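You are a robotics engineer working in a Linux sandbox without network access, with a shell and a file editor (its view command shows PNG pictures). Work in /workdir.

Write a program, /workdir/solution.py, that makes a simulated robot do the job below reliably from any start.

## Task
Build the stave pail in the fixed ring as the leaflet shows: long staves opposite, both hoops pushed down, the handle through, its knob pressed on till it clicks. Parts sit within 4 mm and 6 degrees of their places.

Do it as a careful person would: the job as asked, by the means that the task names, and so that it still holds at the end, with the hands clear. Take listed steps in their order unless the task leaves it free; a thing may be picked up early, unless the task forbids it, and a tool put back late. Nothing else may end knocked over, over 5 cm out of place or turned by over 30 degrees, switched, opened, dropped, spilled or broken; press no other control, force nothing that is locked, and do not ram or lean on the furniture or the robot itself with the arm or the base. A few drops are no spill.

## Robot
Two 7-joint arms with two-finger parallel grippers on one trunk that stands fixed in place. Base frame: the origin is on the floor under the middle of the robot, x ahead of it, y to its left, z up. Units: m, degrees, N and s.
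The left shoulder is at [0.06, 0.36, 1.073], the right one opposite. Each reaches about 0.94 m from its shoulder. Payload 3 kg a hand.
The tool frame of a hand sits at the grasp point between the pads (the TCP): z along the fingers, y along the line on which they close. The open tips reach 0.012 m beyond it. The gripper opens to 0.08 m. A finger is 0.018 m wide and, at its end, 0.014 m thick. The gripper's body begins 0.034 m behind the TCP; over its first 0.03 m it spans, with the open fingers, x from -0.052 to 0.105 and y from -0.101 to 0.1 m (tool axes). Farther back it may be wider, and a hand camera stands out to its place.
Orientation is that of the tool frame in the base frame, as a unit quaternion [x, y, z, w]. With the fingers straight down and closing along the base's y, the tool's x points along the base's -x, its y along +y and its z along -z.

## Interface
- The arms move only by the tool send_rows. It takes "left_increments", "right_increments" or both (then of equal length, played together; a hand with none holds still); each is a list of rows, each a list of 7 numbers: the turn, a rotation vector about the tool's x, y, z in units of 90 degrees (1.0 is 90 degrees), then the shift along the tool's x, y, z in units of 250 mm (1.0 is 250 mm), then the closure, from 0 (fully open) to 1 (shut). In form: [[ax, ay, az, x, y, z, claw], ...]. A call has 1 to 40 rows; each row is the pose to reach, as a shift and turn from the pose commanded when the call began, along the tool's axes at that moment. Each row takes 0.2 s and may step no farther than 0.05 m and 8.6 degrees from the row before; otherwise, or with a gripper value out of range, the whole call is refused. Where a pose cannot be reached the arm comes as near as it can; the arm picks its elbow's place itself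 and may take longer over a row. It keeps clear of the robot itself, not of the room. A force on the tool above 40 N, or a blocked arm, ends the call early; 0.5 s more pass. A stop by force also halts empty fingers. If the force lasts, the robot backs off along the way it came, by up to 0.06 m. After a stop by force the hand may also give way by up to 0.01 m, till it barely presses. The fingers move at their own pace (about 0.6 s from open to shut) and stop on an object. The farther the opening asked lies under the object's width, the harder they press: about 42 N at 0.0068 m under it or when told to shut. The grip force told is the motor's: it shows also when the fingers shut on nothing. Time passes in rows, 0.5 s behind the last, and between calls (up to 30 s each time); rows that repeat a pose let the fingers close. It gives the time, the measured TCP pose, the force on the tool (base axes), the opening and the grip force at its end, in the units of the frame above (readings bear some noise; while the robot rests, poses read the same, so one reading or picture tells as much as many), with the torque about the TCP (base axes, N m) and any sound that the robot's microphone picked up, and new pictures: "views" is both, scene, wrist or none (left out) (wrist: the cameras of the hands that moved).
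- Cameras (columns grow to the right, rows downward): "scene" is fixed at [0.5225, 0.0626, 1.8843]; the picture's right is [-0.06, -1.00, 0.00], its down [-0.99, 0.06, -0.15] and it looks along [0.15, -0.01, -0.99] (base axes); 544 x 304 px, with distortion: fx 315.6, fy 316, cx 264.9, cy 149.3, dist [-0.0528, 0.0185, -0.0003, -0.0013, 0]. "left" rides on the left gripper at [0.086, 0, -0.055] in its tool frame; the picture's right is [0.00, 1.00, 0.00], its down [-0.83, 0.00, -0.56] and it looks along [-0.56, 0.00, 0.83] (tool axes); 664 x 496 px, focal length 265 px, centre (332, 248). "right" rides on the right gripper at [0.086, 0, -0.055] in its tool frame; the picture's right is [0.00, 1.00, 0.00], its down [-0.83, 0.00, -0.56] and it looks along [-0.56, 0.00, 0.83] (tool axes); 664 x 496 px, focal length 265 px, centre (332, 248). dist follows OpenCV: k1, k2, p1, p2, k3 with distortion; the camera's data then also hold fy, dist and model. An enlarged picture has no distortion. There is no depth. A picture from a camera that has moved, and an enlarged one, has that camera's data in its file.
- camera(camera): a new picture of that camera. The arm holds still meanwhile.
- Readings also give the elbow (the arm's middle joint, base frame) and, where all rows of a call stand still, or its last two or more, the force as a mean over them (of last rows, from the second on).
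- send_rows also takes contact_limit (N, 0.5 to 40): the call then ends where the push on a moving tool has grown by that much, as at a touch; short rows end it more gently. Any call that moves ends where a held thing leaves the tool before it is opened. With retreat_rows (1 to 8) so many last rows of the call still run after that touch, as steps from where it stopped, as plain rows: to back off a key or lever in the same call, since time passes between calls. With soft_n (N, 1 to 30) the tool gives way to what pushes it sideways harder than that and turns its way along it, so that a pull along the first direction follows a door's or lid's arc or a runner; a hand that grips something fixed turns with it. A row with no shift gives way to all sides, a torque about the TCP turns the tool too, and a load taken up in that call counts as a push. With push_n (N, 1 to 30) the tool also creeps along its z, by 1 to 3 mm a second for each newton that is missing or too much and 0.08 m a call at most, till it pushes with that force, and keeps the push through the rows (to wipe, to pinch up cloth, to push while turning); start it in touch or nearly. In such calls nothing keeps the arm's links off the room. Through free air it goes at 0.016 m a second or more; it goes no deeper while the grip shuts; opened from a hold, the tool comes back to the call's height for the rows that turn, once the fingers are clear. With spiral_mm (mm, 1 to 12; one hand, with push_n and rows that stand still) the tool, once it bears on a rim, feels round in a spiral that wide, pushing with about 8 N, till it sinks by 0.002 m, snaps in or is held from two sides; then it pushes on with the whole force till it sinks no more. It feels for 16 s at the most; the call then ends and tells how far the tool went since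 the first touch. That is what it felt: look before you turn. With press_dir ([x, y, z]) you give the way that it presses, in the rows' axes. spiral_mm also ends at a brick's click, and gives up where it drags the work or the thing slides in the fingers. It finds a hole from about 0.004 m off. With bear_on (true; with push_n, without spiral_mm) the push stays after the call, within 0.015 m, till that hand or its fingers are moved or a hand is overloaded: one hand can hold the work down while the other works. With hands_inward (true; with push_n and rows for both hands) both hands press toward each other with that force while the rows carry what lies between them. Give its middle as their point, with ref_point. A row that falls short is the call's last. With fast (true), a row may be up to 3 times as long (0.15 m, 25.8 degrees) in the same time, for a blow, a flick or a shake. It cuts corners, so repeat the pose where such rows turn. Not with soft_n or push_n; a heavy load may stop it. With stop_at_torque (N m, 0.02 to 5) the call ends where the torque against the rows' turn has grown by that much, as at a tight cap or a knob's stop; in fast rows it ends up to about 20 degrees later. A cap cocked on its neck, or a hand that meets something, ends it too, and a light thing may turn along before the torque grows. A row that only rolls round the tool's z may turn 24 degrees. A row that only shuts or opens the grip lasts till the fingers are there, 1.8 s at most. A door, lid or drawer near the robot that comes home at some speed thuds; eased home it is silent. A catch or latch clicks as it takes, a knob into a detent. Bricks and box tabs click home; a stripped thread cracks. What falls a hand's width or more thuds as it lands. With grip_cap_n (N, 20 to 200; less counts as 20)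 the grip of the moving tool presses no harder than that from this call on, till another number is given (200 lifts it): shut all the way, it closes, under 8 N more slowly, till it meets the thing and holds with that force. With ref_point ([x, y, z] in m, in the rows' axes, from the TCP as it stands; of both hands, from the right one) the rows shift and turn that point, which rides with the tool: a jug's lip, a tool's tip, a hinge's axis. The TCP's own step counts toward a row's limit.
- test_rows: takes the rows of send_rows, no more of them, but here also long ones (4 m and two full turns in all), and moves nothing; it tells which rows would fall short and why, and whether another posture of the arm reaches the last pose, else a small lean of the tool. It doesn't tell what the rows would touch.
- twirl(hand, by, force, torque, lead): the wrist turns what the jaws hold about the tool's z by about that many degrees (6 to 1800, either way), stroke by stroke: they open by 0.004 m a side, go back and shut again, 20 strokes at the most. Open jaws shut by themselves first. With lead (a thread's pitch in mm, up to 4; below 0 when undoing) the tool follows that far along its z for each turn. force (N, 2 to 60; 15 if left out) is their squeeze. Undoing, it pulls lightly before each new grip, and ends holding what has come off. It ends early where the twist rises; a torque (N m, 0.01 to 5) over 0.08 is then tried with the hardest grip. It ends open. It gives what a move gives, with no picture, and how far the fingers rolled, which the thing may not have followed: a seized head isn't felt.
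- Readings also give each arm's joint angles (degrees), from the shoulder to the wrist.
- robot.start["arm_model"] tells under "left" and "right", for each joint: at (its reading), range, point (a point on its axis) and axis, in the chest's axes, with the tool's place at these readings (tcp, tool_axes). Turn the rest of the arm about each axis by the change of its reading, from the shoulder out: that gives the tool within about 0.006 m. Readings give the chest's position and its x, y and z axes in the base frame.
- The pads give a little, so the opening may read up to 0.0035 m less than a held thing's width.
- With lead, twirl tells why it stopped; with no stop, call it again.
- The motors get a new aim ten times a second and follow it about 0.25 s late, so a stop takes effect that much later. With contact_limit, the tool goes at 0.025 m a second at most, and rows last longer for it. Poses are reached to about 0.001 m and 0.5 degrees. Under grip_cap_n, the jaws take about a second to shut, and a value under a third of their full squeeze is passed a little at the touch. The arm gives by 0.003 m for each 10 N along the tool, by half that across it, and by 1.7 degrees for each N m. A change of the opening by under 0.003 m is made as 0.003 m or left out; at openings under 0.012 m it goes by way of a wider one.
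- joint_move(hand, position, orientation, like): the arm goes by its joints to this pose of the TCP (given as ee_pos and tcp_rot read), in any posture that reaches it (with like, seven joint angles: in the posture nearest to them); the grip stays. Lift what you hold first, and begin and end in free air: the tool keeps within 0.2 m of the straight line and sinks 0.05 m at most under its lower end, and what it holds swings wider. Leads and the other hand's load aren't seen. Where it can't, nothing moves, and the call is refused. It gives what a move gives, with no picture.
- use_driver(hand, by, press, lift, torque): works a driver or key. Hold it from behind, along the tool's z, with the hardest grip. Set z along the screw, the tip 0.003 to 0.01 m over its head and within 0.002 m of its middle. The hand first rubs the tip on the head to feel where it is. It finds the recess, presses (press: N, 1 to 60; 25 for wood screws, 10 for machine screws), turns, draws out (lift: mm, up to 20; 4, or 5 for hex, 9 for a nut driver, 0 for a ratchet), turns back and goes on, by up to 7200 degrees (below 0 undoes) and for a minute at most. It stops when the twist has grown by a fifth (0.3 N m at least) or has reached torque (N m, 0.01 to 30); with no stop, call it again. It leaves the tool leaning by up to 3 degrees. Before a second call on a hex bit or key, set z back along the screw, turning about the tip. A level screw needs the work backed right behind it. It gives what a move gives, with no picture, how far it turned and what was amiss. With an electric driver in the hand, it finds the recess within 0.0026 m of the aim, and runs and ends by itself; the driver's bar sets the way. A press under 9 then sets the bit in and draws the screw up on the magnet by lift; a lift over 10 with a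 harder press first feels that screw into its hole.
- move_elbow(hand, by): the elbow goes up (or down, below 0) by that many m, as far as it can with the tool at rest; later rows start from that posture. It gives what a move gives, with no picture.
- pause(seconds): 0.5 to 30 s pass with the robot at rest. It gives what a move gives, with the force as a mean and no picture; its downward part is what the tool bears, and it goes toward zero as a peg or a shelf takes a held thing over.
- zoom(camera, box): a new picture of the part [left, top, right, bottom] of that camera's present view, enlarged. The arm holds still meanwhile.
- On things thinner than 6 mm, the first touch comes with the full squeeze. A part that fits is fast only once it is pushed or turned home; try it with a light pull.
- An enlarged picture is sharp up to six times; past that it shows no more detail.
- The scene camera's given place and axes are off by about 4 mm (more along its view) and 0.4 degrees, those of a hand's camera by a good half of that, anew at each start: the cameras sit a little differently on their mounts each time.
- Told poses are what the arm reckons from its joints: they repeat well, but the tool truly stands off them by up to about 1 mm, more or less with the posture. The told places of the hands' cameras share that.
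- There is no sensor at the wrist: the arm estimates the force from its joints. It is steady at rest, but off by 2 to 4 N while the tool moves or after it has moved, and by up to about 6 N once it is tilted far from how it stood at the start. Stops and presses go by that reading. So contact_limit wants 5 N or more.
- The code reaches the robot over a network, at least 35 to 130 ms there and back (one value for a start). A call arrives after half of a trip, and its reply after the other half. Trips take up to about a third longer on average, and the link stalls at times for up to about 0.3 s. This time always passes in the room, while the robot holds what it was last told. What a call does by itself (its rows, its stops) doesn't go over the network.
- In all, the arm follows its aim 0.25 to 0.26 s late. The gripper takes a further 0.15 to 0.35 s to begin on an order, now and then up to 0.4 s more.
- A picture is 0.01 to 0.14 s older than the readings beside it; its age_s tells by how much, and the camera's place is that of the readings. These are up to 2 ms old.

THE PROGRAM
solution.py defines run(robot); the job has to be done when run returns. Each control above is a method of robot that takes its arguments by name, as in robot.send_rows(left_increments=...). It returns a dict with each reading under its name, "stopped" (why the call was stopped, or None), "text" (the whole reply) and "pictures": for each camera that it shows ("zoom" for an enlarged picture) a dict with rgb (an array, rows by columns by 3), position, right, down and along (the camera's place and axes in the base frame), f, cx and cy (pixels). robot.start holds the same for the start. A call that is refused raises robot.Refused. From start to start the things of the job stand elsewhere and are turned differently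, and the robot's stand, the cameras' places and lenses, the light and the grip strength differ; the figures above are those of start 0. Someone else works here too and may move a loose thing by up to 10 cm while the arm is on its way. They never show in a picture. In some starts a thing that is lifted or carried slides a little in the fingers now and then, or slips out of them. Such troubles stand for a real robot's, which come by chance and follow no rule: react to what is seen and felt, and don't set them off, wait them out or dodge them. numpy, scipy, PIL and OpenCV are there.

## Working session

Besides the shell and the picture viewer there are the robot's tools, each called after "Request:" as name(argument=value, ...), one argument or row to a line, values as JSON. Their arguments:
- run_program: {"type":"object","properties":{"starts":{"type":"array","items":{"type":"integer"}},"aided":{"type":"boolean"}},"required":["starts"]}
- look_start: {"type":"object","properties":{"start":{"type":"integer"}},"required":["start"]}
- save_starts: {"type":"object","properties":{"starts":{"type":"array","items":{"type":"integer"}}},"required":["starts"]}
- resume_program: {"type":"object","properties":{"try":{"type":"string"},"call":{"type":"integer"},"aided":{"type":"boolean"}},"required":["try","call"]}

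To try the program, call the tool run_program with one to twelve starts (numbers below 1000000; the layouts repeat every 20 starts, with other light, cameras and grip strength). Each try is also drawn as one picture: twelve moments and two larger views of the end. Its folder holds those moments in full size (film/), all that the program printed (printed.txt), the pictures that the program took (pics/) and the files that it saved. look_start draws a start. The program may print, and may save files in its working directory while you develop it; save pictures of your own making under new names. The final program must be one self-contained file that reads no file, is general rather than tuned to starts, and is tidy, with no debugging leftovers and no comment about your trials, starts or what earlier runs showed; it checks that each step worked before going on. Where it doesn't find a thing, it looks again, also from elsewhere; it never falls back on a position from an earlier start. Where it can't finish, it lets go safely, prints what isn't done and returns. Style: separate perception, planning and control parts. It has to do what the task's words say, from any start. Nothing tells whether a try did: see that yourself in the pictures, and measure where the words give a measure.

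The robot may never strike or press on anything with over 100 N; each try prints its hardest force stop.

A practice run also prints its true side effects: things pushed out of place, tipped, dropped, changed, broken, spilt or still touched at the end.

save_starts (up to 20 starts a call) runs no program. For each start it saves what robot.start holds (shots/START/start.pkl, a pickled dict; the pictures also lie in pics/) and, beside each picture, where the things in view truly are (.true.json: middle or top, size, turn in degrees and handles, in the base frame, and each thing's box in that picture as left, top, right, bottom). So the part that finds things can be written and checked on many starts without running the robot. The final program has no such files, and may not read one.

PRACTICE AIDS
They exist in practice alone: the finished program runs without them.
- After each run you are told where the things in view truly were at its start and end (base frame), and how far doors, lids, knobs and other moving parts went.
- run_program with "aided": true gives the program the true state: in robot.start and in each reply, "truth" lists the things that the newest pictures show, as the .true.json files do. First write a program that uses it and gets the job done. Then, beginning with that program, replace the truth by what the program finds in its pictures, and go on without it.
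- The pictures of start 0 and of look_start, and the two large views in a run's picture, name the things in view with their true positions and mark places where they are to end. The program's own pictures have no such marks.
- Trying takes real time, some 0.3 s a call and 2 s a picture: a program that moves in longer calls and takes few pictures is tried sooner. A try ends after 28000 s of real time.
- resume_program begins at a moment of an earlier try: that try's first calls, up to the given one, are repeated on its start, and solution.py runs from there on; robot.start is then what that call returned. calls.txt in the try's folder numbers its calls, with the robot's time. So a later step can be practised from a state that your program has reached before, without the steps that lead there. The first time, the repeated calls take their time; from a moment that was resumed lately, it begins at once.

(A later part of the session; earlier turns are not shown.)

```bash
cd /workdir; cat dev/src/72_stavework.py; cat dev/dbg.py; cat dev/ev.sh
```

```text
# ======================================================================================
# The job: the staves
# ======================================================================================

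class StaveWork:
    """Brings the staves from the rack into the ring."""

    # The leaflet's order: the long ones, the far four, the near four.
    LONG_PLACES = (90, -90)
    SHORT_PLACES = (-54, -18, 18, 54, 234, 126, 198, 162)
    PATIENCE, HANDOVER_COST, WORST_COST = 11, 8.0, 300.0

    def __init__(self, shop):
        self.shop = shop
        self.stock = None

    def run(self):
        """Goes on after a mishap, unless too many rounds go by with no stave added. Smooth ones count less."""
        shop = self.shop
        places = [(LONG_STAVE, degrees) for degrees in self.LONG_PLACES]
        places += [(SHORT_STAVE, degrees) for degrees in self.SHORT_PLACES]
        self.stock = Stock(shop, [Body(shape, shop.pail @ pose(axes=turn(Z, degrees))) for shape, degrees in places])
        rounds, most, in_doubt = 0, 0, False
        while in_doubt or len(shop.seated) < STAVE_COUNT:
            try:
                if in_doubt:
                    self.stock.review()
                    self.inspect(shop.right, 0.0035)
                if len(shop.seated) < STAVE_COUNT:
                    self.advance(retrieve_first=rounds < 4)
                in_doubt = False
            except Trouble as trouble:
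                print(f"Standing the staves: {trouble}; looking them over")
                in_doubt = True
            rounds, most = (0, len(shop.seated)) if len(shop.seated) > most else (rounds + 0.3 + 0.7 * in_doubt, most)
            if rounds > self.PATIENCE:
                raise Trouble("no further stave gets into the ring")

    def advance(self, retrieve_first):
        """Does the first thing that can be done: to bring back a fallen stave, or to serve an empty place.

        The second long stave would stand in the way of the first, so it waits for that one if it can.
        If it stands already, the first waits for its neighbours, which keep it from tipping.
        """
        shop, (first, second, *_) = self.shop, self.stock.places
        empty = [place for place in self.stock.places if not any(overlap(stave, place) for stave in shop.seated)]
        if first in empty:
            waiting = second if second in empty else first
            empty.sort(key=lambda place: place is waiting)
        servings = [functools.partial(self.serve, place) for place in empty
                    if all(gap_between(place, stray) > 0.003 for stray in shop.strays)]
        retrievals = [functools.partial(self.stock.retrieve, stray) for stray in shop.strays]
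        if not any(task() for task in (retrievals + servings if retrieve_first else servings + retrievals)):
            raise Trouble("a stave is lost or lies where no hand can take it")

    def plan(self, arm, stave, source, place, around):
        shop = self.shop
        if stave.shape is LONG_STAVE:
            plan = plan_long_seating(arm.kinematics, source, place, cloud_of(shop.bodies(stave)))
        else:
            plan = plan_short_seating(arm.kinematics, source, place, around)
        way_out = [shifted(source, rise * Z) @ plan.grip for rise in (0, 0.03)]
        if arm.kinematics.gaps(way_out, opening_for(plan.grip), cloud_of(shop.strays)).min(initial=1.0) < 0.004:
            plan.cost = math.inf
        return plan

    def serve(self, place):
        """Seats a stave at the place, if there is a way to; tells whether there was.

        The left arm reaches little of the rack, so the right one may first have to move a stave nearer.
        """
        shop, stock = self.shop, self.stock
        staves, around = stock.foremost(place.shape), Surroundings(shop.seated + shop.strays, place.pose)
        if not staves:
            return False
        plan, arm, stave = min(((self.plan(arm, stave, stave.pose, place.pose, around), arm, stave)
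                                for arm in shop.arms for stave in staves), key=lambda option: option[0].cost)
        if plan.cost > self.HANDOVER_COST:
            nearest = min(staves, key=lambda stave: np.linalg.norm(stave.middle[:2]))
            cost, grip, slot = self.plan_hand_over(nearest, place.pose, around)
            if cost < min(plan.cost, self.WORST_COST):
                stock.pick(shop.right, nearest, grip)
                stock.put_in_rack(shop.right, [slot])
                stock.look_at(shop.right, shop.racked[-1])
                return True
        if plan.cost < self.WORST_COST:
            self.seat(arm, stave, place.pose, plan, around)
        return plan.cost < self.WORST_COST

    def plan_hand_over(self, stave, place, around):
        """The cost, the right hand's grip and the slot for that. A long stave will tip against the rail there."""
        shop, options = self.shop, [(math.inf, None, None)]
        slots = sorted(self.stock.free_slots(stave.shape, stave),
                       key=lambda slot: np.linalg.norm(slot[:3, 3] - shop.left.kinematics.shoulder))
        for slot in slots if stave.shape is LONG_STAVE else slots[:1]:
            if stave.shape is LONG_STAVE:
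                move = plan_long_seating(shop.right.kinematics, stave.pose, slot, cloud_of(shop.bodies(stave)))
                onward = self.plan(shop.left, stave, leaning(slot, RAIL_LEAN), place, around)
            else:
                move, onward = Seating(0.0, face_grip(1, depth=0.016)), self.plan(shop.left, stave, slot, place, around)
            options.append((self.HANDOVER_COST + move.cost + onward.cost, move.grip, slot))
        return min(options, key=lambda option: option[0])

    def seat(self, arm, stave, place, plan, around):
        shop = self.shop
        self.clear_groove(place)
        self.stock.pick(arm, stave, plan.grip)
        lower_stave(shop, arm, lambda: plan_descent(shop.router(arm), arm.load, place, plan, around))
        self.let_go(arm, place, around)
        shop.seated.append(Body(stave.shape, place))
        self.inspect(arm, 0.0035)

    def clear_groove(self, place):
        """Drags the loose bottom back with the fingertips if it has shifted over the place."""
        shop = self.shop
        for _ in range(3):
            shift = shop.base[1].pose[:3, 3] - shop.pail[:3, 3]
            if dot(shift, place[:3, 0]) < 0.0013:
                return
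            obstacles = cloud_of(shop.bodies(shop.base[1]))
            plans = {arm: plan_bottom_touch(arm.kinematics, place, obstacles) for arm in shop.arms}
            arm = min(plans, key=lambda arm: plans[arm].cost)
            if plans[arm].pose is None:
                return
            print("The bottom has shifted; dragging it back")
            start = shifted(plans[arm].pose, 0.005 * Z)
            shop.park(shop.other(arm))
            shop.travel(arm, shop.hover_over(arm, start, 0.0), 0.0)
            shop.close_in(arm, start, -start[:3, 2])
            arm.feel(line(arm.tool, shifted(start, -0.008 * Z), 0.0015))
            pressed = shifted(arm.tool, -0.0015 * Z)
            dragged = shifted(pressed, -shift - 0.001 * unit(shift))
            arm.follow(chained(arm.tool, [pressed, dragged], 0.0005))
            arm.move(shifted(dragged, 0.006 * Z), 0.002)
            self.inspect(arm, 0.0035)

    # ---------------------------------------------------------------- letting go

    def let_go(self, arm, place, seated):
        stave = arm.held()
        if stave.shape is LONG_STAVE:
            self.let_go_guarded(arm, place)
        elif stance(stave, place)[0] > -1.5:
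            arm.grip(LET_GO_OPENING)
        else:
            _, upright = plan_nudge(arm.kinematics, stave, place, arm.tool[:3, :3], seated)
            arm.grip(LET_GO_OPENING)
            arm.follow(line(arm.tool, upright, 0.003, 2) + [upright], NUDGE_OPENING)
        arm.load = None
        arm.move(backed(arm.tool, 0.025), 0.008)

    def let_go_guarded(self, arm, place):
        """A long stave barely stands by itself; the other hand's fingertips keep it from tipping inward."""
        shop, guard = self.shop, self.shop.other(arm)
        obstacles = [outward(arm.tool, hand_cloud(LOOSE_EDGE_OPENING)), cloud_of(shop.bodies())]
        plan = plan_guard(guard.kinematics, arm.held(), place, np.concatenate(obstacles))
        with contextlib.nullcontext() if plan.pose is None else self.propped(guard, place, *plan.pose, [arm]):
            ease_open(arm)
        arm.grip(EDGE_OPENING)

    @contextlib.contextmanager
    def propped(self, guard, place, aloof, touch, watchers=()):
        """Holds the fingertips just inside a long stave; then tips it outward and lets it come to rest slowly.

        If it follows the fingertips back, it is raised again.
        """
        out = unit(touch[:3, 3] - aloof[:3, 3])
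        hover = self.shop.hover_over(guard, aloof, 0.0)
        self.shop.travel(guard, hover, 0.0)
        guard.move(aloof, 0.01)
        guard.settle(aloof)
        guard.move(shifted(touch, -0.002 * out), 0.003)
        yield
        stave = Body(LONG_STAVE, place)
        others = [body for body in self.shop.bodies() if not overlap(stave, body)]
        for push in GUARD_PUSHES:
            guard.move(shifted(touch, push * out), 0.001)
            guard.move(shifted(touch, -0.006 * out), 0.0004)
            seen = refind_seated([hand.look(stave.cloud) for hand in (guard, *watchers)], stave, place, others)
            if seen and stance(seen, place)[0] > -1.0:
                break
        guard.follow(chained(guard.tool, [aloof, hover], 0.008))

    # ---------------------------------------------------------------- standing straight

    def inspect(self, arm, limit):
        """Sets upright the seated staves whose lean takes their middle farther than the limit from its place."""
        shop = self.shop
        for _ in range(ATTEMPTS):
            self.measure(arm, limit)
            errors = {stave: abs(math.radians(stance(stave, shop.place_of(stave))[0])) * stave.shape.middle[2]
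                      for stave in shop.seated}
            if max(errors.values(), default=0) < limit:
                return
            stave = max(errors, key=errors.get)
            print("A stave leans; setting it upright")
            tipped = stave.shape is LONG_STAVE and stance(stave, shop.place_of(stave))[0] < 0
            arm = self.prop(stave) if tipped and not shop.fitted else self.straighten(stave)
        raise Trouble("a stave does not stay upright")

    def measure(self, arm, limit):
        """Sees how the seated staves stand; from several sides, if one seems farther off than the limit."""
        shop, views, seen = self.shop, [], [None]
        shop.park(shop.other(arm))
        places = [shop.place_of(stave) for stave in shop.seated]
        around = cloud_of(shop.base + shop.seated)
        for view in shop.views_of(arm, outward(shop.pail, 0.09 * Z), 0.27, ((0.3, 0), (0.5, 0.5), (0.5, -0.5)), around):
            views.append(view)
            seen = [refind_seated(views, stave, place, shop.bodies(stave)) for stave, place in zip(shop.seated, places)]
            if all(body and np.linalg.norm(inward(place, body.middle) - body.shape.middle) < limit
                   for body, place in zip(seen, places)):
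                break
        poses = [body and in_groove(body, place) for body, place in zip(seen, places)]
        if any(matrix is None for matrix in poses):
            raise Trouble("a stave does not stand in the groove")
        for stave, matrix in zip(shop.seated, poses):
            stave.pose = matrix
        shop.base[1].pose = refind_bottom(views, shop.pail, shop.seated + shop.fitted)

    def prop(self, stave):
        """Raises a long stave that has tipped inward. Returns the arm that did it."""
        shop, place = self.shop, self.shop.place_of(stave)
        obstacles = cloud_of(shop.bodies(stave))
        plans = {arm: plan_guard(arm.kinematics, stave, place, obstacles) for arm in shop.arms}
        arm = min(plans, key=lambda arm: plans[arm].cost)
        if plans[arm].pose is None:
            return self.straighten(stave)
        shop.park(shop.other(arm))
        with self.propped(arm, place, *plans[arm].pose):
            stave.pose = place
        return arm

    def straighten(self, stave):
        """Sets a stave upright with the fingers astride its top. Returns the arm that did it."""
        shop, place = self.shop, self.shop.place_of(stave)
        seated = Surroundings(all_but(shop.seated + shop.fitted, stave), place)
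        plans = [(*plan_nudge(arm.kinematics, stave, place, (place @ face_grip(side, slant))[:3, :3], seated), arm)
                 for arm, side, slant in itertools.product(shop.arms, (-1, 1), (-15, 15))]
        _, upright, arm = min(plans, key=lambda plan: plan[0])
        height = 2 * stave.shape.middle[2] - 0.007
        way = outward(stave.pose, [mid_wall(height), 0, height]) - outward(upright, FINGERTIP * Z)
        astride = shifted(upright, dot(way, place[:3, 0]) * place[:3, 0])
        shop.park(shop.other(arm))
        shop.travel(arm, shop.hover_over(arm, astride, NUDGE_OPENING), NUDGE_OPENING)
        shop.close_in(arm, astride, -astride[:3, 2])
        arm.follow(line(arm.tool, upright, 0.003) + [upright])
        arm.move(backed(arm.tool, 0.025), 0.008)
        return arm




import pickle,sys,time as _time
np.set_printoptions(precision=1,suppress=True,linewidth=200)
LOG=[]; CALLS=[0]; QUIET=open('dbg.txt','w'); G=globals()
MUTE=[False]
def say(*a):
    if not MUTE[0] or a[0] in('PRINT','    STOP'): _print('[%d]'%CALLS[0],*a,file=QUIET,flush=True)
_print=print
def print(*a):
    say('PRINT',*a)
    if str(a[0]).startswith('GAVE'): _print(*a)
class Spy:
    def __init__(s,r): s._r=r; s.start=r.start; s.Refused=r.Refused; s.truth=r.start.get('truth'); s.pic=None; s.last=None
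    def __getattr__(s,n):
        f=getattr(s._r,n)
        def g(**kw):
            CALLS[0]+=1; r=f(**kw)
            if r.get('pictures'): s.truth=r.get('truth'); s.pic=list(r['pictures'].values())[0]
            if 'time' in r: s.last=r
            for l in r['text'].split('\n'):
                if 'heard' in l or 'out of reach' in l: say('   ',l[:150])
            if r.get('stopped'): say('    STOP',r['stopped'][:70],r['left_wrist_force'],r['right_wrist_force'])
            if 'left_increments' in kw and 'right_increments' in kw: say('   both',*(np.array(r[k])*f for k,f in(('left_ee_pos',1e3),('right_ee_pos',1e3),('left_wrist_force',1),('right_wrist_force',1))))
            return r
        return g
def nm(shape): return next((k for k,v in G.items() if v is shape),None)
def near(truth,body):
    key={'SHO':'short','LON':'long','BRO':'broad','NAR':'narrow','HAN':'pail handle','KNO':'knob'}[nm(body.shape)[:3]]
    truth=[t for t in truth or [] if key in t['name']]
    if not truth: return ''
    t=min(truth,key=lambda t:np.linalg.norm(np.array(t['centre'])-body.middle))
    return 'vs truth %s tilt %s/%.1f'%((body.middle-t['centre']+OFF)*1e3,t['tilt'],angle(body.pose[:3,2],Z))
OFF=np.zeros(3)
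def pack(x):
    if isinstance(x,list): return [pack(y) for y in x]
    if isinstance(x,Body): return (nm(x.shape),x.pose)
    return nm(x) if isinstance(x,Shape) else x
def spy(robot):
    R=Spy(robot); look=Arm.look
    def look2(s,around=None):
        v=look(s,around); pic=dict(R.pic); pic['rgb']=cv2.imencode('.jpg',np.ascontiguousarray(pic['rgb'],np.uint8),[1,97])[1]
        v.rec=dict(pic=pic,cam=v.pose,tool=s.tool,width=s.width,truth=R.truth,call=CALLS[0],arm=s.name); return v
    Arm.look=look2
    def wrap(name,show):
        f=G[name]
        def g(views,*a):
            a0=[pack(x) for x in a]; r=f(views,*a); t=[x for v in views for x in v.rec.get('truth') or []]
            for v in views: v.rec['cam']=v.pose
            LOG.append(dict(fn=name,views=[v.rec for v in views],args=a0,out=r and r.pose))
            out='NONE' if r is None else show(r,views,t,*a)
            if out: say(name[7:],out)
            return r
        G[name]=g
    def st(r,views,t,shape,place,others,*a):
        l,s,f=stance(r,place); return 'lean %.1f sway %.1f foot %s sup %.2f %s'%(l,s,f*1e3,support(views,r,others),near(t,r))
    def se(r,views,t,stave,place,others):
        l,s,f=stance(r,place); sup=support(views,r,others)
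        if abs(l)>1.5 or abs(s)>1.5 or np.abs(f).max()>.002 or sup<.6: return '%.0f '%azimuth(place[:3,0])+st(r,views,t,0,place,others)
    def hd(r,views,t,tool,load,others):
        b=Body(r.shape,tool@r.pose); d=r.pose@inverse(load.pose)
        return '%s shift %s turn %s sup %.2f %s'%(nm(r.shape)[:3],d[:3,3]*1e3,np.degrees(Rotation.from_matrix(d[:3,:3]).as_rotvec()),support(views,b,others),near(t,b))
    def ot(r,views,t,*a): return '%s %s sup %.2f %s'%(nm(r.shape),r.middle*1e3,support(views,r,a[-1]),near(t,r))
    wrap('refind_racked',st); wrap('refind_seated',se); wrap('refind_held',hd); wrap('refind_resting',ot); wrap('refind_hoop',ot)
    frs=G['find_racked_staves']
    def frs2(views,rack):
        e=dict(fn='frs',views=[v.rec for v in views],args=[rack.pose],out=None); LOG.append(e); r=frs(views,rack); e['out']=pack(r)
        say('rack',rack.middle*1e3,' '.join('%.0f,%.0f:%.2f'%(*b.middle[:2]*1e3,support(views,b,[rack,*all_but(r,b)])) for b in r)); return r
    G['find_racked_staves']=frs2
    fp=G['footprints']
    def fp2(view,tint,variants,count=3,known=()):
        r=fp(view,tint,variants,count,known); LOG.append(dict(fn='fp',views=[view.rec],args=[tint,nm(variants[0].shape),pack(list(known))],out=pack(r)))
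        say('footprints',nm(variants[0].shape),[tuple(int(x) for x in b.middle*1e3) for b in r]); return r
    G['footprints']=fp2
    reg=G['register']
    def reg2(v,l,o): r=reg(v,l,o); say('reg',v.rec['arm'][0],r*1e3,*['%.2f'%support([v],b,o) for b in l]); return r
    G['register']=reg2
    return R
def dump(): pickle.dump(LOG,open('log.pkl','wb'))
def save(shop,tag):
    S=dict(call=CALLS[0],arms=[(a.bias,a.correction,a.mount,a.kinematics.__dict__,pack(a.load),a.source,a.opening,a.focal,a.centre,a.picture_size) for a in shop.arms],
      tint=shop.tint,pail=shop.pail,rack=shop.rack.pose,floor=shop.floor,last={k:v for k,v in shop.robot.last.items() if k!='pictures'},**{k:pack(getattr(shop,k)) for k in ('racked','seated','fitted','strays','slots','loose','rest')})
    pickle.dump(S,open('state_%s.pkl'%tag,'wb')); say('STATE',tag)
def restore(R,path):
    S=pickle.load(open(path,'rb')); B=lambda x: x and Body(G[x[0]],x[1]); shop=Workshop.__new__(Workshop); shop.robot=R; arms=[]; CALLS[0]=S['call']; R.last=S['last']
    for name,t in zip(('left','right'),S['arms']):
        a=Arm.__new__(Arm); a.robot,a.name=R,name; a.kinematics=Kinematics.__new__(Kinematics)
        a.bias,a.correction,a.mount,a.kinematics.__dict__,l,a.source,a.opening,a.focal,a.centre,a.picture_size=t; a.load=B(l); a.read(S['last']); arms.append(a)
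    shop.left,shop.right=shop.arms=tuple(arms); shop.tint,shop.floor,shop.rack=S['tint'],S['floor'],Body(RACK,S['rack']); shop.set_pail(S['pail']); shop.keep_out=np.zeros((0,3))
    for k in ('racked','seated','fitted','strays','slots'): setattr(shop,k,[B(x) for x in S.get(k,S['racked'] if k=='slots' else [])])
    shop.loose=[B(x) for x in S.get('loose',[])]; shop.rest=B(S.get('rest'))
    OFF[:]=np.array([.81,.1,.755])-shop.pail[:3,3]
    return shop
def report(R,tag,C=np.array([.81,.1])):
    out=[]
    for t in R.truth or []:
        c=np.array(t['centre']); d=c[:2]-C
        if np.linalg.norm(d)<.13 and t['name']!='pail bottom':
            if 'stave' in t['name']: out.append('%s%.0f r%.0f z%.0f t%d'%(t['name'][0],np.degrees(np.arctan2(d[1],d[0])),np.linalg.norm(d)*1e3,t['foot_top_z'][0]*1e3-755,t['tilt']))
            else: out.append('%s %s t%d'%(t['name'],t['centre'],t['tilt']))
    say(tag,' | '.join(out))
def job(robot,first=0,path=None,last=9,leave=True):
    R=spy(robot); t=_time.time(); shop=restore(R,path) if path else Workshop(R)
    seat,insp=StaveWork.seat,StaveWork.inspect
    def seat2(s,arm,stave,place,plan,ar): say('=== seat',round(azimuth(place[:3,0])),arm.name,'cost %.1f'%plan.cost); save(shop,'s%d'%len(shop.seated)); return seat(s,arm,stave,place,plan,ar)
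    rev,pp,ex=Stock.review,Stock.plan_pickup,Racking.exchange
    def rev2(s):
        for a in shop.arms: s.set_down(a)
        n=len(LOG); MUTE[0]=True; t=_time.time()
        try: rev(s)
        finally: MUTE[0]=False
        T=[x for v in LOG[n]['views'] for x in v.get('truth') or []]; del LOG[n+1:]
        say('REVIEW racked',len(shop.racked),'seated',len(shop.seated),'strays',['%s %s %s'%(nm(b.shape)[0],b.middle*1e3,near(T,b)) for b in shop.strays],'missing',s.missing(LONG_STAVE),s.missing(SHORT_STAVE),round(_time.time()-t)); save(shop,'r%d'%CALLS[0])
    def pp2(s,b):
        t=_time.time(); r=pp(s,b); say('PICKUP',b.middle*1e3,'out',b.pose[:3,0]*10,'up',b.pose[:3,2]*10,r and (r[0].name,round(r[1].cost*1e3,1),'edge' if on_edges(r[1].grip) else 'face',r[1].grip[:3,3]*1e3,r[1].tool[:3,2]*10,r[1].opening),round(_time.time()-t)); save(shop,'p%d'%CALLS[0]); return r
    Stock.review,Stock.plan_pickup=rev2,pp2
    ms=Stock.make_sure_of; rs=G['refit_stray']; SH=[0]
    def rs2(*a): r=rs(*a); SH[0]=r[0]; return r
    def ms2(s,b): r=ms(s,b); m,MUTE[0]=MUTE[0],False; say('SURE',nm(b.shape)[0],b.middle*1e3,'%.2f'%SH[0],near(R.truth,b)); MUTE[0]=m; return r
    Stock.make_sure_of=ms2; G['refit_stray']=rs2
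    def insp2(s,arm,lim): insp(s,arm,lim); report(R,'   ->')
    StaveWork.seat,StaveWork.inspect=seat2,insp2
    steps=steps_of(shop)
    try:
        for k in range(first,min(last+1,len(steps))):
            say('######## step',k,steps[k][0])
            if k==6 and first==6: steps[k][1].__self__.__dict__.update(restore_handle(shop))
            steps[k][1]()
            if k==0: OFF[:]=np.array([.81,.1,.755])-shop.pail[:3,3]; say('survey',shop.pail[:3,3]*1e3,shop.right.bias*1e3)
            report(R,'   =>'); save(shop,str(k))
    except (Trouble,robot.Refused) as e:
        import traceback; print('GAVE UP',k,e); say(traceback.format_exc()); save(shop,'fail')
    finally: dump()
    if leave: shop.leave()
def restore_handle(shop):
    u=sorted((b for b in shop.seated if b.shape is LONG_STAVE),key=lambda b:-b.middle[1]); a,b=(outward(x.pose,[outer_radius(HOLE_HEIGHT),0,HOLE_HEIGHT]) for x in u)
    return dict(uprights=u,crowns=np.concatenate([x.cloud[x.shape.cloud[:,2]>SHORT_HEIGHT] for x in u]),entry=a,exit=b,axis=unit(a-b))
def rejoin(robot,path):
    R=spy(robot); shop=restore(R,path)
    for a in shop.arms: a.read(robot.start)
    return R,shop
def shot(v,name): cv2.imwrite(name,cv2.imdecode(v.rec['pic']['rgb'],1)[...,::-1])
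#!/bin/bash
for d in /workdir/runs/$1*; do echo "== $(basename $d)"; grep -E "DROP|REVIEW|PICKUP|PRINT|Error|heard|SURE|left the tool" $d/dbg.txt | grep -v "mm high" | sed -e 's/Standing the staves: //; s/; looking them over//; s/PRINT //; s/  */ /g; s/vs truth/~/g; s/np.float64//; s/array//g; s/STOP stopped in//; s/: the held thing.*//; s/strays \[.*\] missing/missing/' | grep -v -E "dropped|A stave has fallen|slipped out|heard" | cut -c1-${2:-150}; done
```

```bash
cd /workdir; python3 dev/lint.py; cat dev/src/32_strays.py; sed -n 1,400p dev/src/30_views.py
```

```text
long 122 for top, across in ((0.004, (-0.016, -0.007)
# ======================================================================================
# Perception: staves that have fallen
# ======================================================================================

def plate(shape, lengths, widths):
    """Points in a stave's wall at the given shares of its half length and half width."""
    along, across = grid(lengths, widths).T
    heights = shape.middle[2] * (1 + along)
    return np.column_stack([mid_wall(heights) + 0.001, across * 0.31 * outer_radius(heights, 1), heights])


def overlap(stave, other):
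    """Whether two staves would take up the same room."""
    return other.distance(outward(stave.pose, plate(stave.shape, span(0.9, 0.1), span(0.6, 0.3)))).min() < -0.001


def wood_map(view, shape, table_tint, known=()):
    """From -1 to 1, how much each pixel has the colour of such a stave; 0 on known staves and fingers."""
    red, yellow = np.moveaxis(view.tint(), -1, 0)
    if shape is LONG_STAVE:
        likeness = (red - 0.35 * yellow - 0.04) / 0.08
    else:
        lightness = view.lab[..., 0] - 30 * yellow - 150 * np.maximum(red - 0.35 * yellow, 0)
        lightness = lightness * view.foreground(table_tint)
        likeness = cv2.morphologyEx((lightness / np.percentile(lightness, 95) - 0.6) / 0.2,
                                    cv2.MORPH_OPEN, np.ones((5, 5)))
    likeness = np.clip(2 * likeness - 1, -1, 1)
    sides = view.fingers.shape.cloud[:, 1] > 0
    for cloud in (view.fingers.cloud[sides], view.fingers.cloud[~sides], *(body.cloud for body in known)):
        cv2.fillConvexPoly(likeness, cv2.convexHull(view.project(cloud)[0].astype(np.int32)), 0)
    return likeness


def stray_candidates(views, shape, table_tint, known, region, count):
    """Rough poses at which the views show a plate of the stave's size and colour, the best first."""
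    random = np.random.default_rng(0)
    maps = [cv2.GaussianBlur(wood_map(view, shape, table_tint, known), (0, 0), 1.5) for view in views]
    rim = 1 + 0.009 / shape.middle[2]
    inside = plate(shape, span(0.9, 0.3), span(0.7, 0.7))
    outside = np.r_[plate(shape, span(0.8, 0.4), (-1.4, 1.4)), plate(shape, (-rim, rim), span(0.6, 0.6))]
    weights = np.r_[np.full(len(inside), 1 / len(inside)), np.full(len(outside), -0.6 / len(outside))]
    sides = [plate(shape, span(0.8, 0.4), [way]) for way in (-1, 1)] + [plate(shape, [way], span(0.8, 0.4))
                                                                        for way in (-1, 1)]
    points = np.concatenate([inside, outside, *sides]) - shape.middle

    def merits(middles, axes):
        places = (points @ np.swapaxes(axes, 1, 2) + middles[:, None]).astype(np.float32)
        total = 0.0
        for view, wood in zip(views, maps):
            pixels = view.project(places)[0]
            edges = pixels[:, len(weights):].reshape(len(pixels), len(sides), -1, 2)
            along = doubled(unit(edges[:, :, -1] - edges[:, :, 0]))
            grain = sampled(view.grain(2.0), pixels[:, len(weights):]).reshape(edges.shape).mean(axis=2)
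            total += sampled(wood, pixels[:, :len(weights)]) @ weights - 2 * dot(grain, along).mean(axis=1)
        return total / len(views) - 100 * shortfall(places[:, :len(inside), 2].min(axis=1), region[0, 2])

    cells = grid(*(np.arange(low, high, 0.008) for low, high in region.T))
    standing_out = sum(sampled(cv2.GaussianBlur(wood, (0, 0), 4) - 0.6 * cv2.GaussianBlur(wood, (0, 0), 25),
                               view.project(cells[:, None])[0])[:, 0] for view, wood in zip(views, maps))
    middles = random.choice(cells[np.argsort(-standing_out)[:3000]], 40000)
    normals, lengthwise = random.normal(size=(2, len(middles), 3)) * [[[1, 1, 2]], [[1, 1, 0.6]]]
    lengthwise = unit(lengthwise)
    across = unit(np.cross(lengthwise, normals))
    axes = np.stack([np.cross(across, lengthwise), across, lengthwise], axis=-1)
    for spread, keep in zip(np.geomspace(1, 0.12, 7), (400, 200, 100, 60, 40, 40, 40)):
        order = np.argsort(-merits(middles, axes))
        best_of_cell = np.unique(np.floor(middles[order] / 0.02), axis=0, return_index=True)[1]
        chosen = np.repeat(order[np.sort(best_of_cell)[:keep]], 8000 // keep)
        noise = spread * random.normal(size=(len(chosen), 6)) * [0.006, 0.006, 0.012, 0.15, 0.15, 0.35]
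        noise[::8000 // keep] = 0
        middles = middles[chosen] + np.einsum("nij,nj->ni", axes[chosen], noise[:, :3])
        axes = axes[chosen] @ Rotation.from_rotvec(noise[:, 3:]).as_matrix()
    found = []
    for index in np.argsort(-merits(middles, axes)):
        if len(found) < count and all(np.linalg.norm(middles[index] - other.middle) > 0.025
                                      for other in found + known):
            found.append(centred(shape, axes[index], middles[index, 2], middles[index]))
    return found


def candidates_in_ring(views, shape, pail, others, count):
    """Rough poses at which edges show a stave that lies on the bottom, flat or with one end propped up.

    Its colour is no help there, as the bottom has the same.
    """
    shifts, rough = level_shifts(0.045, 0.003), []
    for yaw, slope in itertools.product(range(0, 360, 8), range(0, 50, 8)):
        height = BOTTOM_THICKNESS + 0.008 + shape.middle[2] * math.sin(math.radians(slope))
        stave = centred(shape, turn(Z, yaw) @ turn(Y, slope - 90), pail[2, 3] + height, pail[:3, 3])
        scores = search(views, stave, shifts, 0.004, others)
        rough.append((scores.max(), Body(shape, shifted(stave.pose, shifts[scores.argmax()]))))
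    return [stave for _, stave in sorted(rough, key=lambda item: -item[0])[:count]]


def refit_stray(views, stave, others):
    """The support for a stave that lies about so, but perhaps the other way round, and that stave."""
    def refitted(body):
        body = hone(views, body, others, [0.005, 0.005, 0.007, 10, 8, 15])
        body = fit(views, body, [0.002, 0.002, 0.002, 2, 2, 5], others, reach=0.002)
        return support(views, body, others), body

    def flips(body):
        return [Body(body.shape, twisted(body.pose, np.r_[0, 0, 0, math.pi * axis], body.shape.middle))
                for axis in (X, Y, Z)]

    best, before = refitted(stave), LEAST_SUPPORT - 0.05
    while best[0] > before:
        before = best[0] + 0.015
        best = max([best, *map(refitted, [best[1], *flips(best[1])])], key=lambda item: item[0])
    return best


def sightings(views, candidates, staves, fixtures, table_height):
    """Those candidates, fitted, that the views bear out and that are none of the known staves, with their support."""
    fitted = [refit_stray(views, rough, staves + fixtures) for rough in candidates]
    return [(share, stave) for share, stave in fitted
            if share > 0.5 and stave.cloud[:, 2].min() > table_height - 0.004
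            and not any(overlap(stave, other) for other in staves)
            and not any(overlap(stave, other) for other in fixtures if other.shape is not RACK)]


# ======================================================================================
# Perception: laying shapes over the edges in pictures
# ======================================================================================

def camera_pose(picture):
    """The camera's told pose: x to the picture's right, y downward, z along the view."""
    return pose(picture["position"], frame(picture["along"], np.array(picture["down"])))


def sampled(image, pixels):
    """The image's channels at (column, row) places of shape (n, m, 2); zero outside it."""
    pixels = np.asarray(pixels, np.float32)
    return np.concatenate([cv2.remap(image, part, None, cv2.INTER_LINEAR)
                           for part in np.array_split(pixels, len(pixels) // 30000 + 1)])


def doubled(directions):
    """Directions in a picture as vectors at twice their angles, so that opposite ones count alike."""
    return np.stack([directions[..., 0] ** 2 - directions[..., 1] ** 2, 2 * directions.prod(axis=-1)], axis=-1)


class View:
    """A picture with its camera's pose, and the fingers in front of the lens if there are any."""

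    def __init__(self, picture, camera, fingers=None):
        rgb = np.ascontiguousarray(picture["rgb"], np.uint8)
        self.focal = np.array([picture["f"], picture.get("fy", picture["f"])])
        self.centre = np.array([picture["cx"], picture["cy"]]) - 0.5
        if np.any(picture.get("dist", 0)):
            matrix = np.vstack([np.column_stack([np.diag(self.focal), self.centre]), Z])
            rgb = cv2.undistort(rgb, matrix, np.array(picture["dist"]))
        self.size = np.array(rgb.shape[1::-1])
        self.pose, self.fingers = camera, fingers
        self.lab = cv2.cvtColor(rgb.astype(np.float32) / 255, cv2.COLOR_RGB2Lab)
        smooth = cv2.GaussianBlur(self.lab, (0, 0), 1.0)
        self.slopes = [cv2.Sobel(smooth, -1, dx, 1 - dx, scale=1 / 8) for dx in (1, 0)]
        self._grains = {}

    def project(self, points):
        """The pixels of points, and the size of a pixel there."""
        local = inward(self.pose, points)
        depths = np.maximum(local[..., 2:], 0.01)
        return self.centre + self.focal * local[..., :2] / depths, depths[..., 0] / self.focal[0]

    def shows(self, points, others=()):
        """Which points lie in the picture with nothing in front of them."""
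        pixels = self.project(points)[0]
        seen = np.all((pixels > 3) & (pixels < self.size - 4), axis=1)
        blockers = [(body, -2e-4) for body in others]
        if self.fingers:
            seen &= (inward(self.pose, points) @ [0, 1, -0.8]) < 0
            blockers.append((self.fingers, 0.001))
        eye = self.pose[:3, 3]
        for body, growth in blockers:
            ahead = body.middle - eye
            near = seen & (np.linalg.norm(np.cross(unit(points - eye), ahead), axis=1)
                           < body.shape.radius + 0.004)
            if near.any():
                seen[near] = ~body.shape.hides(inward(body.pose, eye),
                                               inward(body.pose, points[near]), growth)
        return seen

    def edges_of(self, body, others=()):
        """The indices of the body's edge samples that should show here."""
        shape = body.shape
        rays = unit(inward(body.pose, self.pose[:3, 3]) - shape.points)
        facing = dot(shape.normals, rays[:, None]) > 0
        showing = (facing[:, 0] != facing[:, 1]) | (shape.sharp & facing.all(axis=1))
        indices = np.flatnonzero(showing & (np.abs(dot(rays, shape.tangents)) < 0.97))
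        return indices[self.shows(outward(body.pose, shape.points[indices]), [body, *others])]

    def normals_of(self, body, indices):
        """The pixels of edge samples, the directions across the edges, and the pixel size."""
        points = outward(body.pose, body.shape.points[indices])
        pixels, scales = self.project(points)
        ahead = self.project(points + 1e-4 * body.shape.tangents[indices] @ body.pose[:3, :3].T)[0]
        return pixels, unit(ahead - pixels)[:, ::-1] * [1, -1], scales

    def tint(self):
        """The colours with their brightness taken out."""
        return cv2.GaussianBlur(self.lab[..., 1:] / (self.lab[..., :1] + 16), (0, 0), 0.7)

    def foreground(self, table_tint):
        """From 0 where the picture has the table's colour to 1 where it has another."""
        along = self.tint() @ unit(table_tint).astype(np.float32) / np.linalg.norm(table_tint)
        return np.clip((0.65 - along) / 0.3, 0, 1).astype(np.float32)

    def grain(self, blur):
        """How clearly the edges run one way, as a vector at twice their angle."""
        level = round(math.log2(blur) * 2)
        if level not in self._grains:
            across, down = self.slopes
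            xx, yy, xy = dot(across, across), dot(down, down), dot(across, down)
            grain = np.dstack([xx - yy, 2 * xy]) / (xx + yy + 2.5 ** 2)[..., None]
            self._grains[level] = cv2.GaussianBlur(grain, (0, 0), 2 ** (level / 2))
        return self._grains[level]

    def match(self, body, others, reach):
        """For the body's showing edge samples, the picture's likeliest edge within reach."""
        indices = self.edges_of(body, others)
        if not len(indices):
            return Matches(self, *(np.zeros(s) for s in ((0, 3), (0, 2), (0, 2), 0, 0, 0)))
        pixels, normals, scales = self.normals_of(body, indices)
        reaches = np.maximum(reach / scales, 1.5)[:, None]
        offsets = span(reaches.max() + 1, 0.5)
        places = pixels[:, None] + offsets[:, None] * normals[:, None]
        across, down = (sampled(slope, places) for slope in self.slopes)
        nx, ny = normals.T[..., None, None]
        strengths = (np.linalg.norm(across * nx + down * ny, axis=2)
                     - 0.7 * np.linalg.norm(down * nx - across * ny, axis=2))
        before, middle, after = strengths[:, :-2], strengths[:, 1:-1], strengths[:, 2:]
        offsets = offsets[1:-1]
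        peaks = (middle >= before) & (middle > after) & (middle > 0.5) & (np.abs(offsets) <= reaches)
        merits = peaks * np.sqrt(np.maximum(middle, 0)) * np.exp(-(offsets / reaches) ** 2)
        best = np.arange(len(indices)), merits.argmax(axis=1)
        bend = np.minimum(before[best] - 2 * middle[best] + after[best], -1e-6)
        found = offsets[best[1]] + np.clip(0.25 * (before[best] - after[best]) / bend, -0.25, 0.25)
        weights = peaks[best] * middle[best] ** 2 / (middle[best] ** 2 + 1.5 ** 2)
        return Matches(self, body.shape.points[indices], pixels + found[:, None] * normals,
                       normals, scales, weights, body.shape.votes[indices])


@dataclass
class Matches:
    """Points of a shape, with the edges in a view that they should lie on."""
    view: View
    points: np.ndarray
    pixels: np.ndarray
    normals: np.ndarray
    scales: np.ndarray
    weights: np.ndarray
    votes: np.ndarray

    def misses(self, body_pose):
        """How far the points lie beside their edges, in metres, with the shape at that pose."""
        pixels = self.view.project(outward(body_pose, self.points))[0]
        return dot(pixels - self.pixels, self.normals) * self.scales


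def search(views, body, shifts, step, others=(), samples=90):
    """How well the edges in the views bear the body out, for each shift of it: -1 to 1."""
    total, count = np.zeros(len(shifts)), 0
    centred = Body(body.shape, shifted(body.pose, shifts.mean(axis=0)))
    for view in views:
        indices = view.edges_of(centred, others)
        indices = indices[::len(indices) // samples + 1]
        if len(indices) < 8:
            continue
        _, normals, scales = view.normals_of(centred, indices)
        grain = view.grain(max(0.4 * step / scales.mean(), 0.5))
        points = outward(body.pose, body.shape.points[indices])
        votes = body.shape.votes[indices] / body.shape.votes.mean()
        total += dot(sampled(grain, view.project(points + shifts[:, None])[0]), doubled(normals)) @ votes
        count += votes.sum()
    return total / max(count, 0.3 * samples)


def hone(views, body, others, spread, samples=50):
    """The body, shifted and turned about its middle by about the spread, where edges bear it out best.

    The search is by chance, in ever smaller steps. The spread is in the body's own axes, in metres and degrees.
    """
    random, shape, showing = np.random.default_rng(0), body.shape, []
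    for view in views:
        indices = view.edges_of(body, others)
        showing.append(indices[::len(indices) // samples + 1])
    poses = (body.pose @ pose(shape.middle))[None]
    for scale, keep in zip((1, 0.6, 0.35, 0.2), (25, 10, 5, 1)):
        changes = scale * random.normal(size=(800, 6)) * np.r_[spread[:3], np.radians(spread[3:])]
        changes[:len(poses)] = 0
        steps = np.tile(np.eye(4), (len(changes), 1, 1))
        steps[:, :3, :3], steps[:, :3, 3] = Rotation.from_rotvec(changes[:, 3:]).as_matrix(), changes[:, :3]
        poses, scores = np.resize(poses, steps.shape) @ steps, np.zeros(len(steps))
        for view, indices in zip(views, showing):
            if len(indices):
                points = shape.points[indices] - shape.middle
                pixels, sizes = view.project(carried(poses, points))
                way = view.project(carried(poses, points + 1e-3 * shape.tangents[indices]))[0] - pixels
                grain = sampled(view.grain(max(0.0025 * scale / sizes.mean(), 0.5)), pixels)
                scores += dot(grain, doubled(unit(way)[..., ::-1] * [1, -1])) @ shape.votes[indices]
        poses = poses[np.argsort(-scores)[:keep]]
    return Body(shape, poses[0] @ pose(-shape.middle))


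def align(pairs_at, slack, others, reach):
    """The parameters that lay bodies best over their views.

    pairs_at(parameters) lists (view, body) pairs. The parameters are expected to be zero,
    give or take their slack.
    """
    slack = np.asarray(slack, float)
    free = np.diag(slack)[:, slack > 0]
    state = np.zeros(free.shape[1])
    for width in np.maximum(reach * np.array([1, 1, 0.6, 0.4, 0.25, 0.15]), 0.0007):
        matches = [view.match(body, others, width) for view, body in pairs_at(free @ state)]
        weights = np.concatenate([m.weights * m.votes for m in matches])
        noise = np.maximum(np.concatenate([m.scales for m in matches]) * 0.6, 0.3 * width)

        def misses(trial):
            return np.concatenate([m.misses(body.pose) for m, (_, body)
                                   in zip(matches, pairs_at(free @ trial))]) / noise

        errors = misses(state)
        slopes = np.array([misses(state + 0.01 * d) - errors for d in np.eye(len(state))]) / 0.01
        step = np.zeros(len(state))
        for _ in range(4):
            trust = 0.6 * weights / (1 + (errors + step @ slopes) ** 2)
            step = -np.linalg.solve((slopes * trust) @ slopes.T + np.eye(len(state)),
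                                    slopes @ (trust * errors) + state)
        state += step
    return free @ state


def fit(views, body, slack, others=(), pivot=None, reach=0.003):
    """The body where the views show it. The slack is in its own axes, in metres and degrees."""
    pivot = body.shape.middle if pivot is None else pivot

    def moved(change):
        return Body(body.shape, twisted(body.pose, change, pivot))

    return moved(align(lambda change: [(view, moved(change)) for view in views],
                       np.r_[slack[:3], np.radians(slack[3:])], others, reach))


def support(views, body, others=(), above=-math.inf):
    """The share of the body's showing edges that the views bear out; of those above a height in its own frame."""
    matches = [view.match(body, others, 0.0007) for view in views]
    votes = [m.votes * (m.points[:, 2] > above) for m in matches]
    return sum(m.weights @ own for m, own in zip(matches, votes)) / max(sum(map(np.sum, votes)), 20)
```

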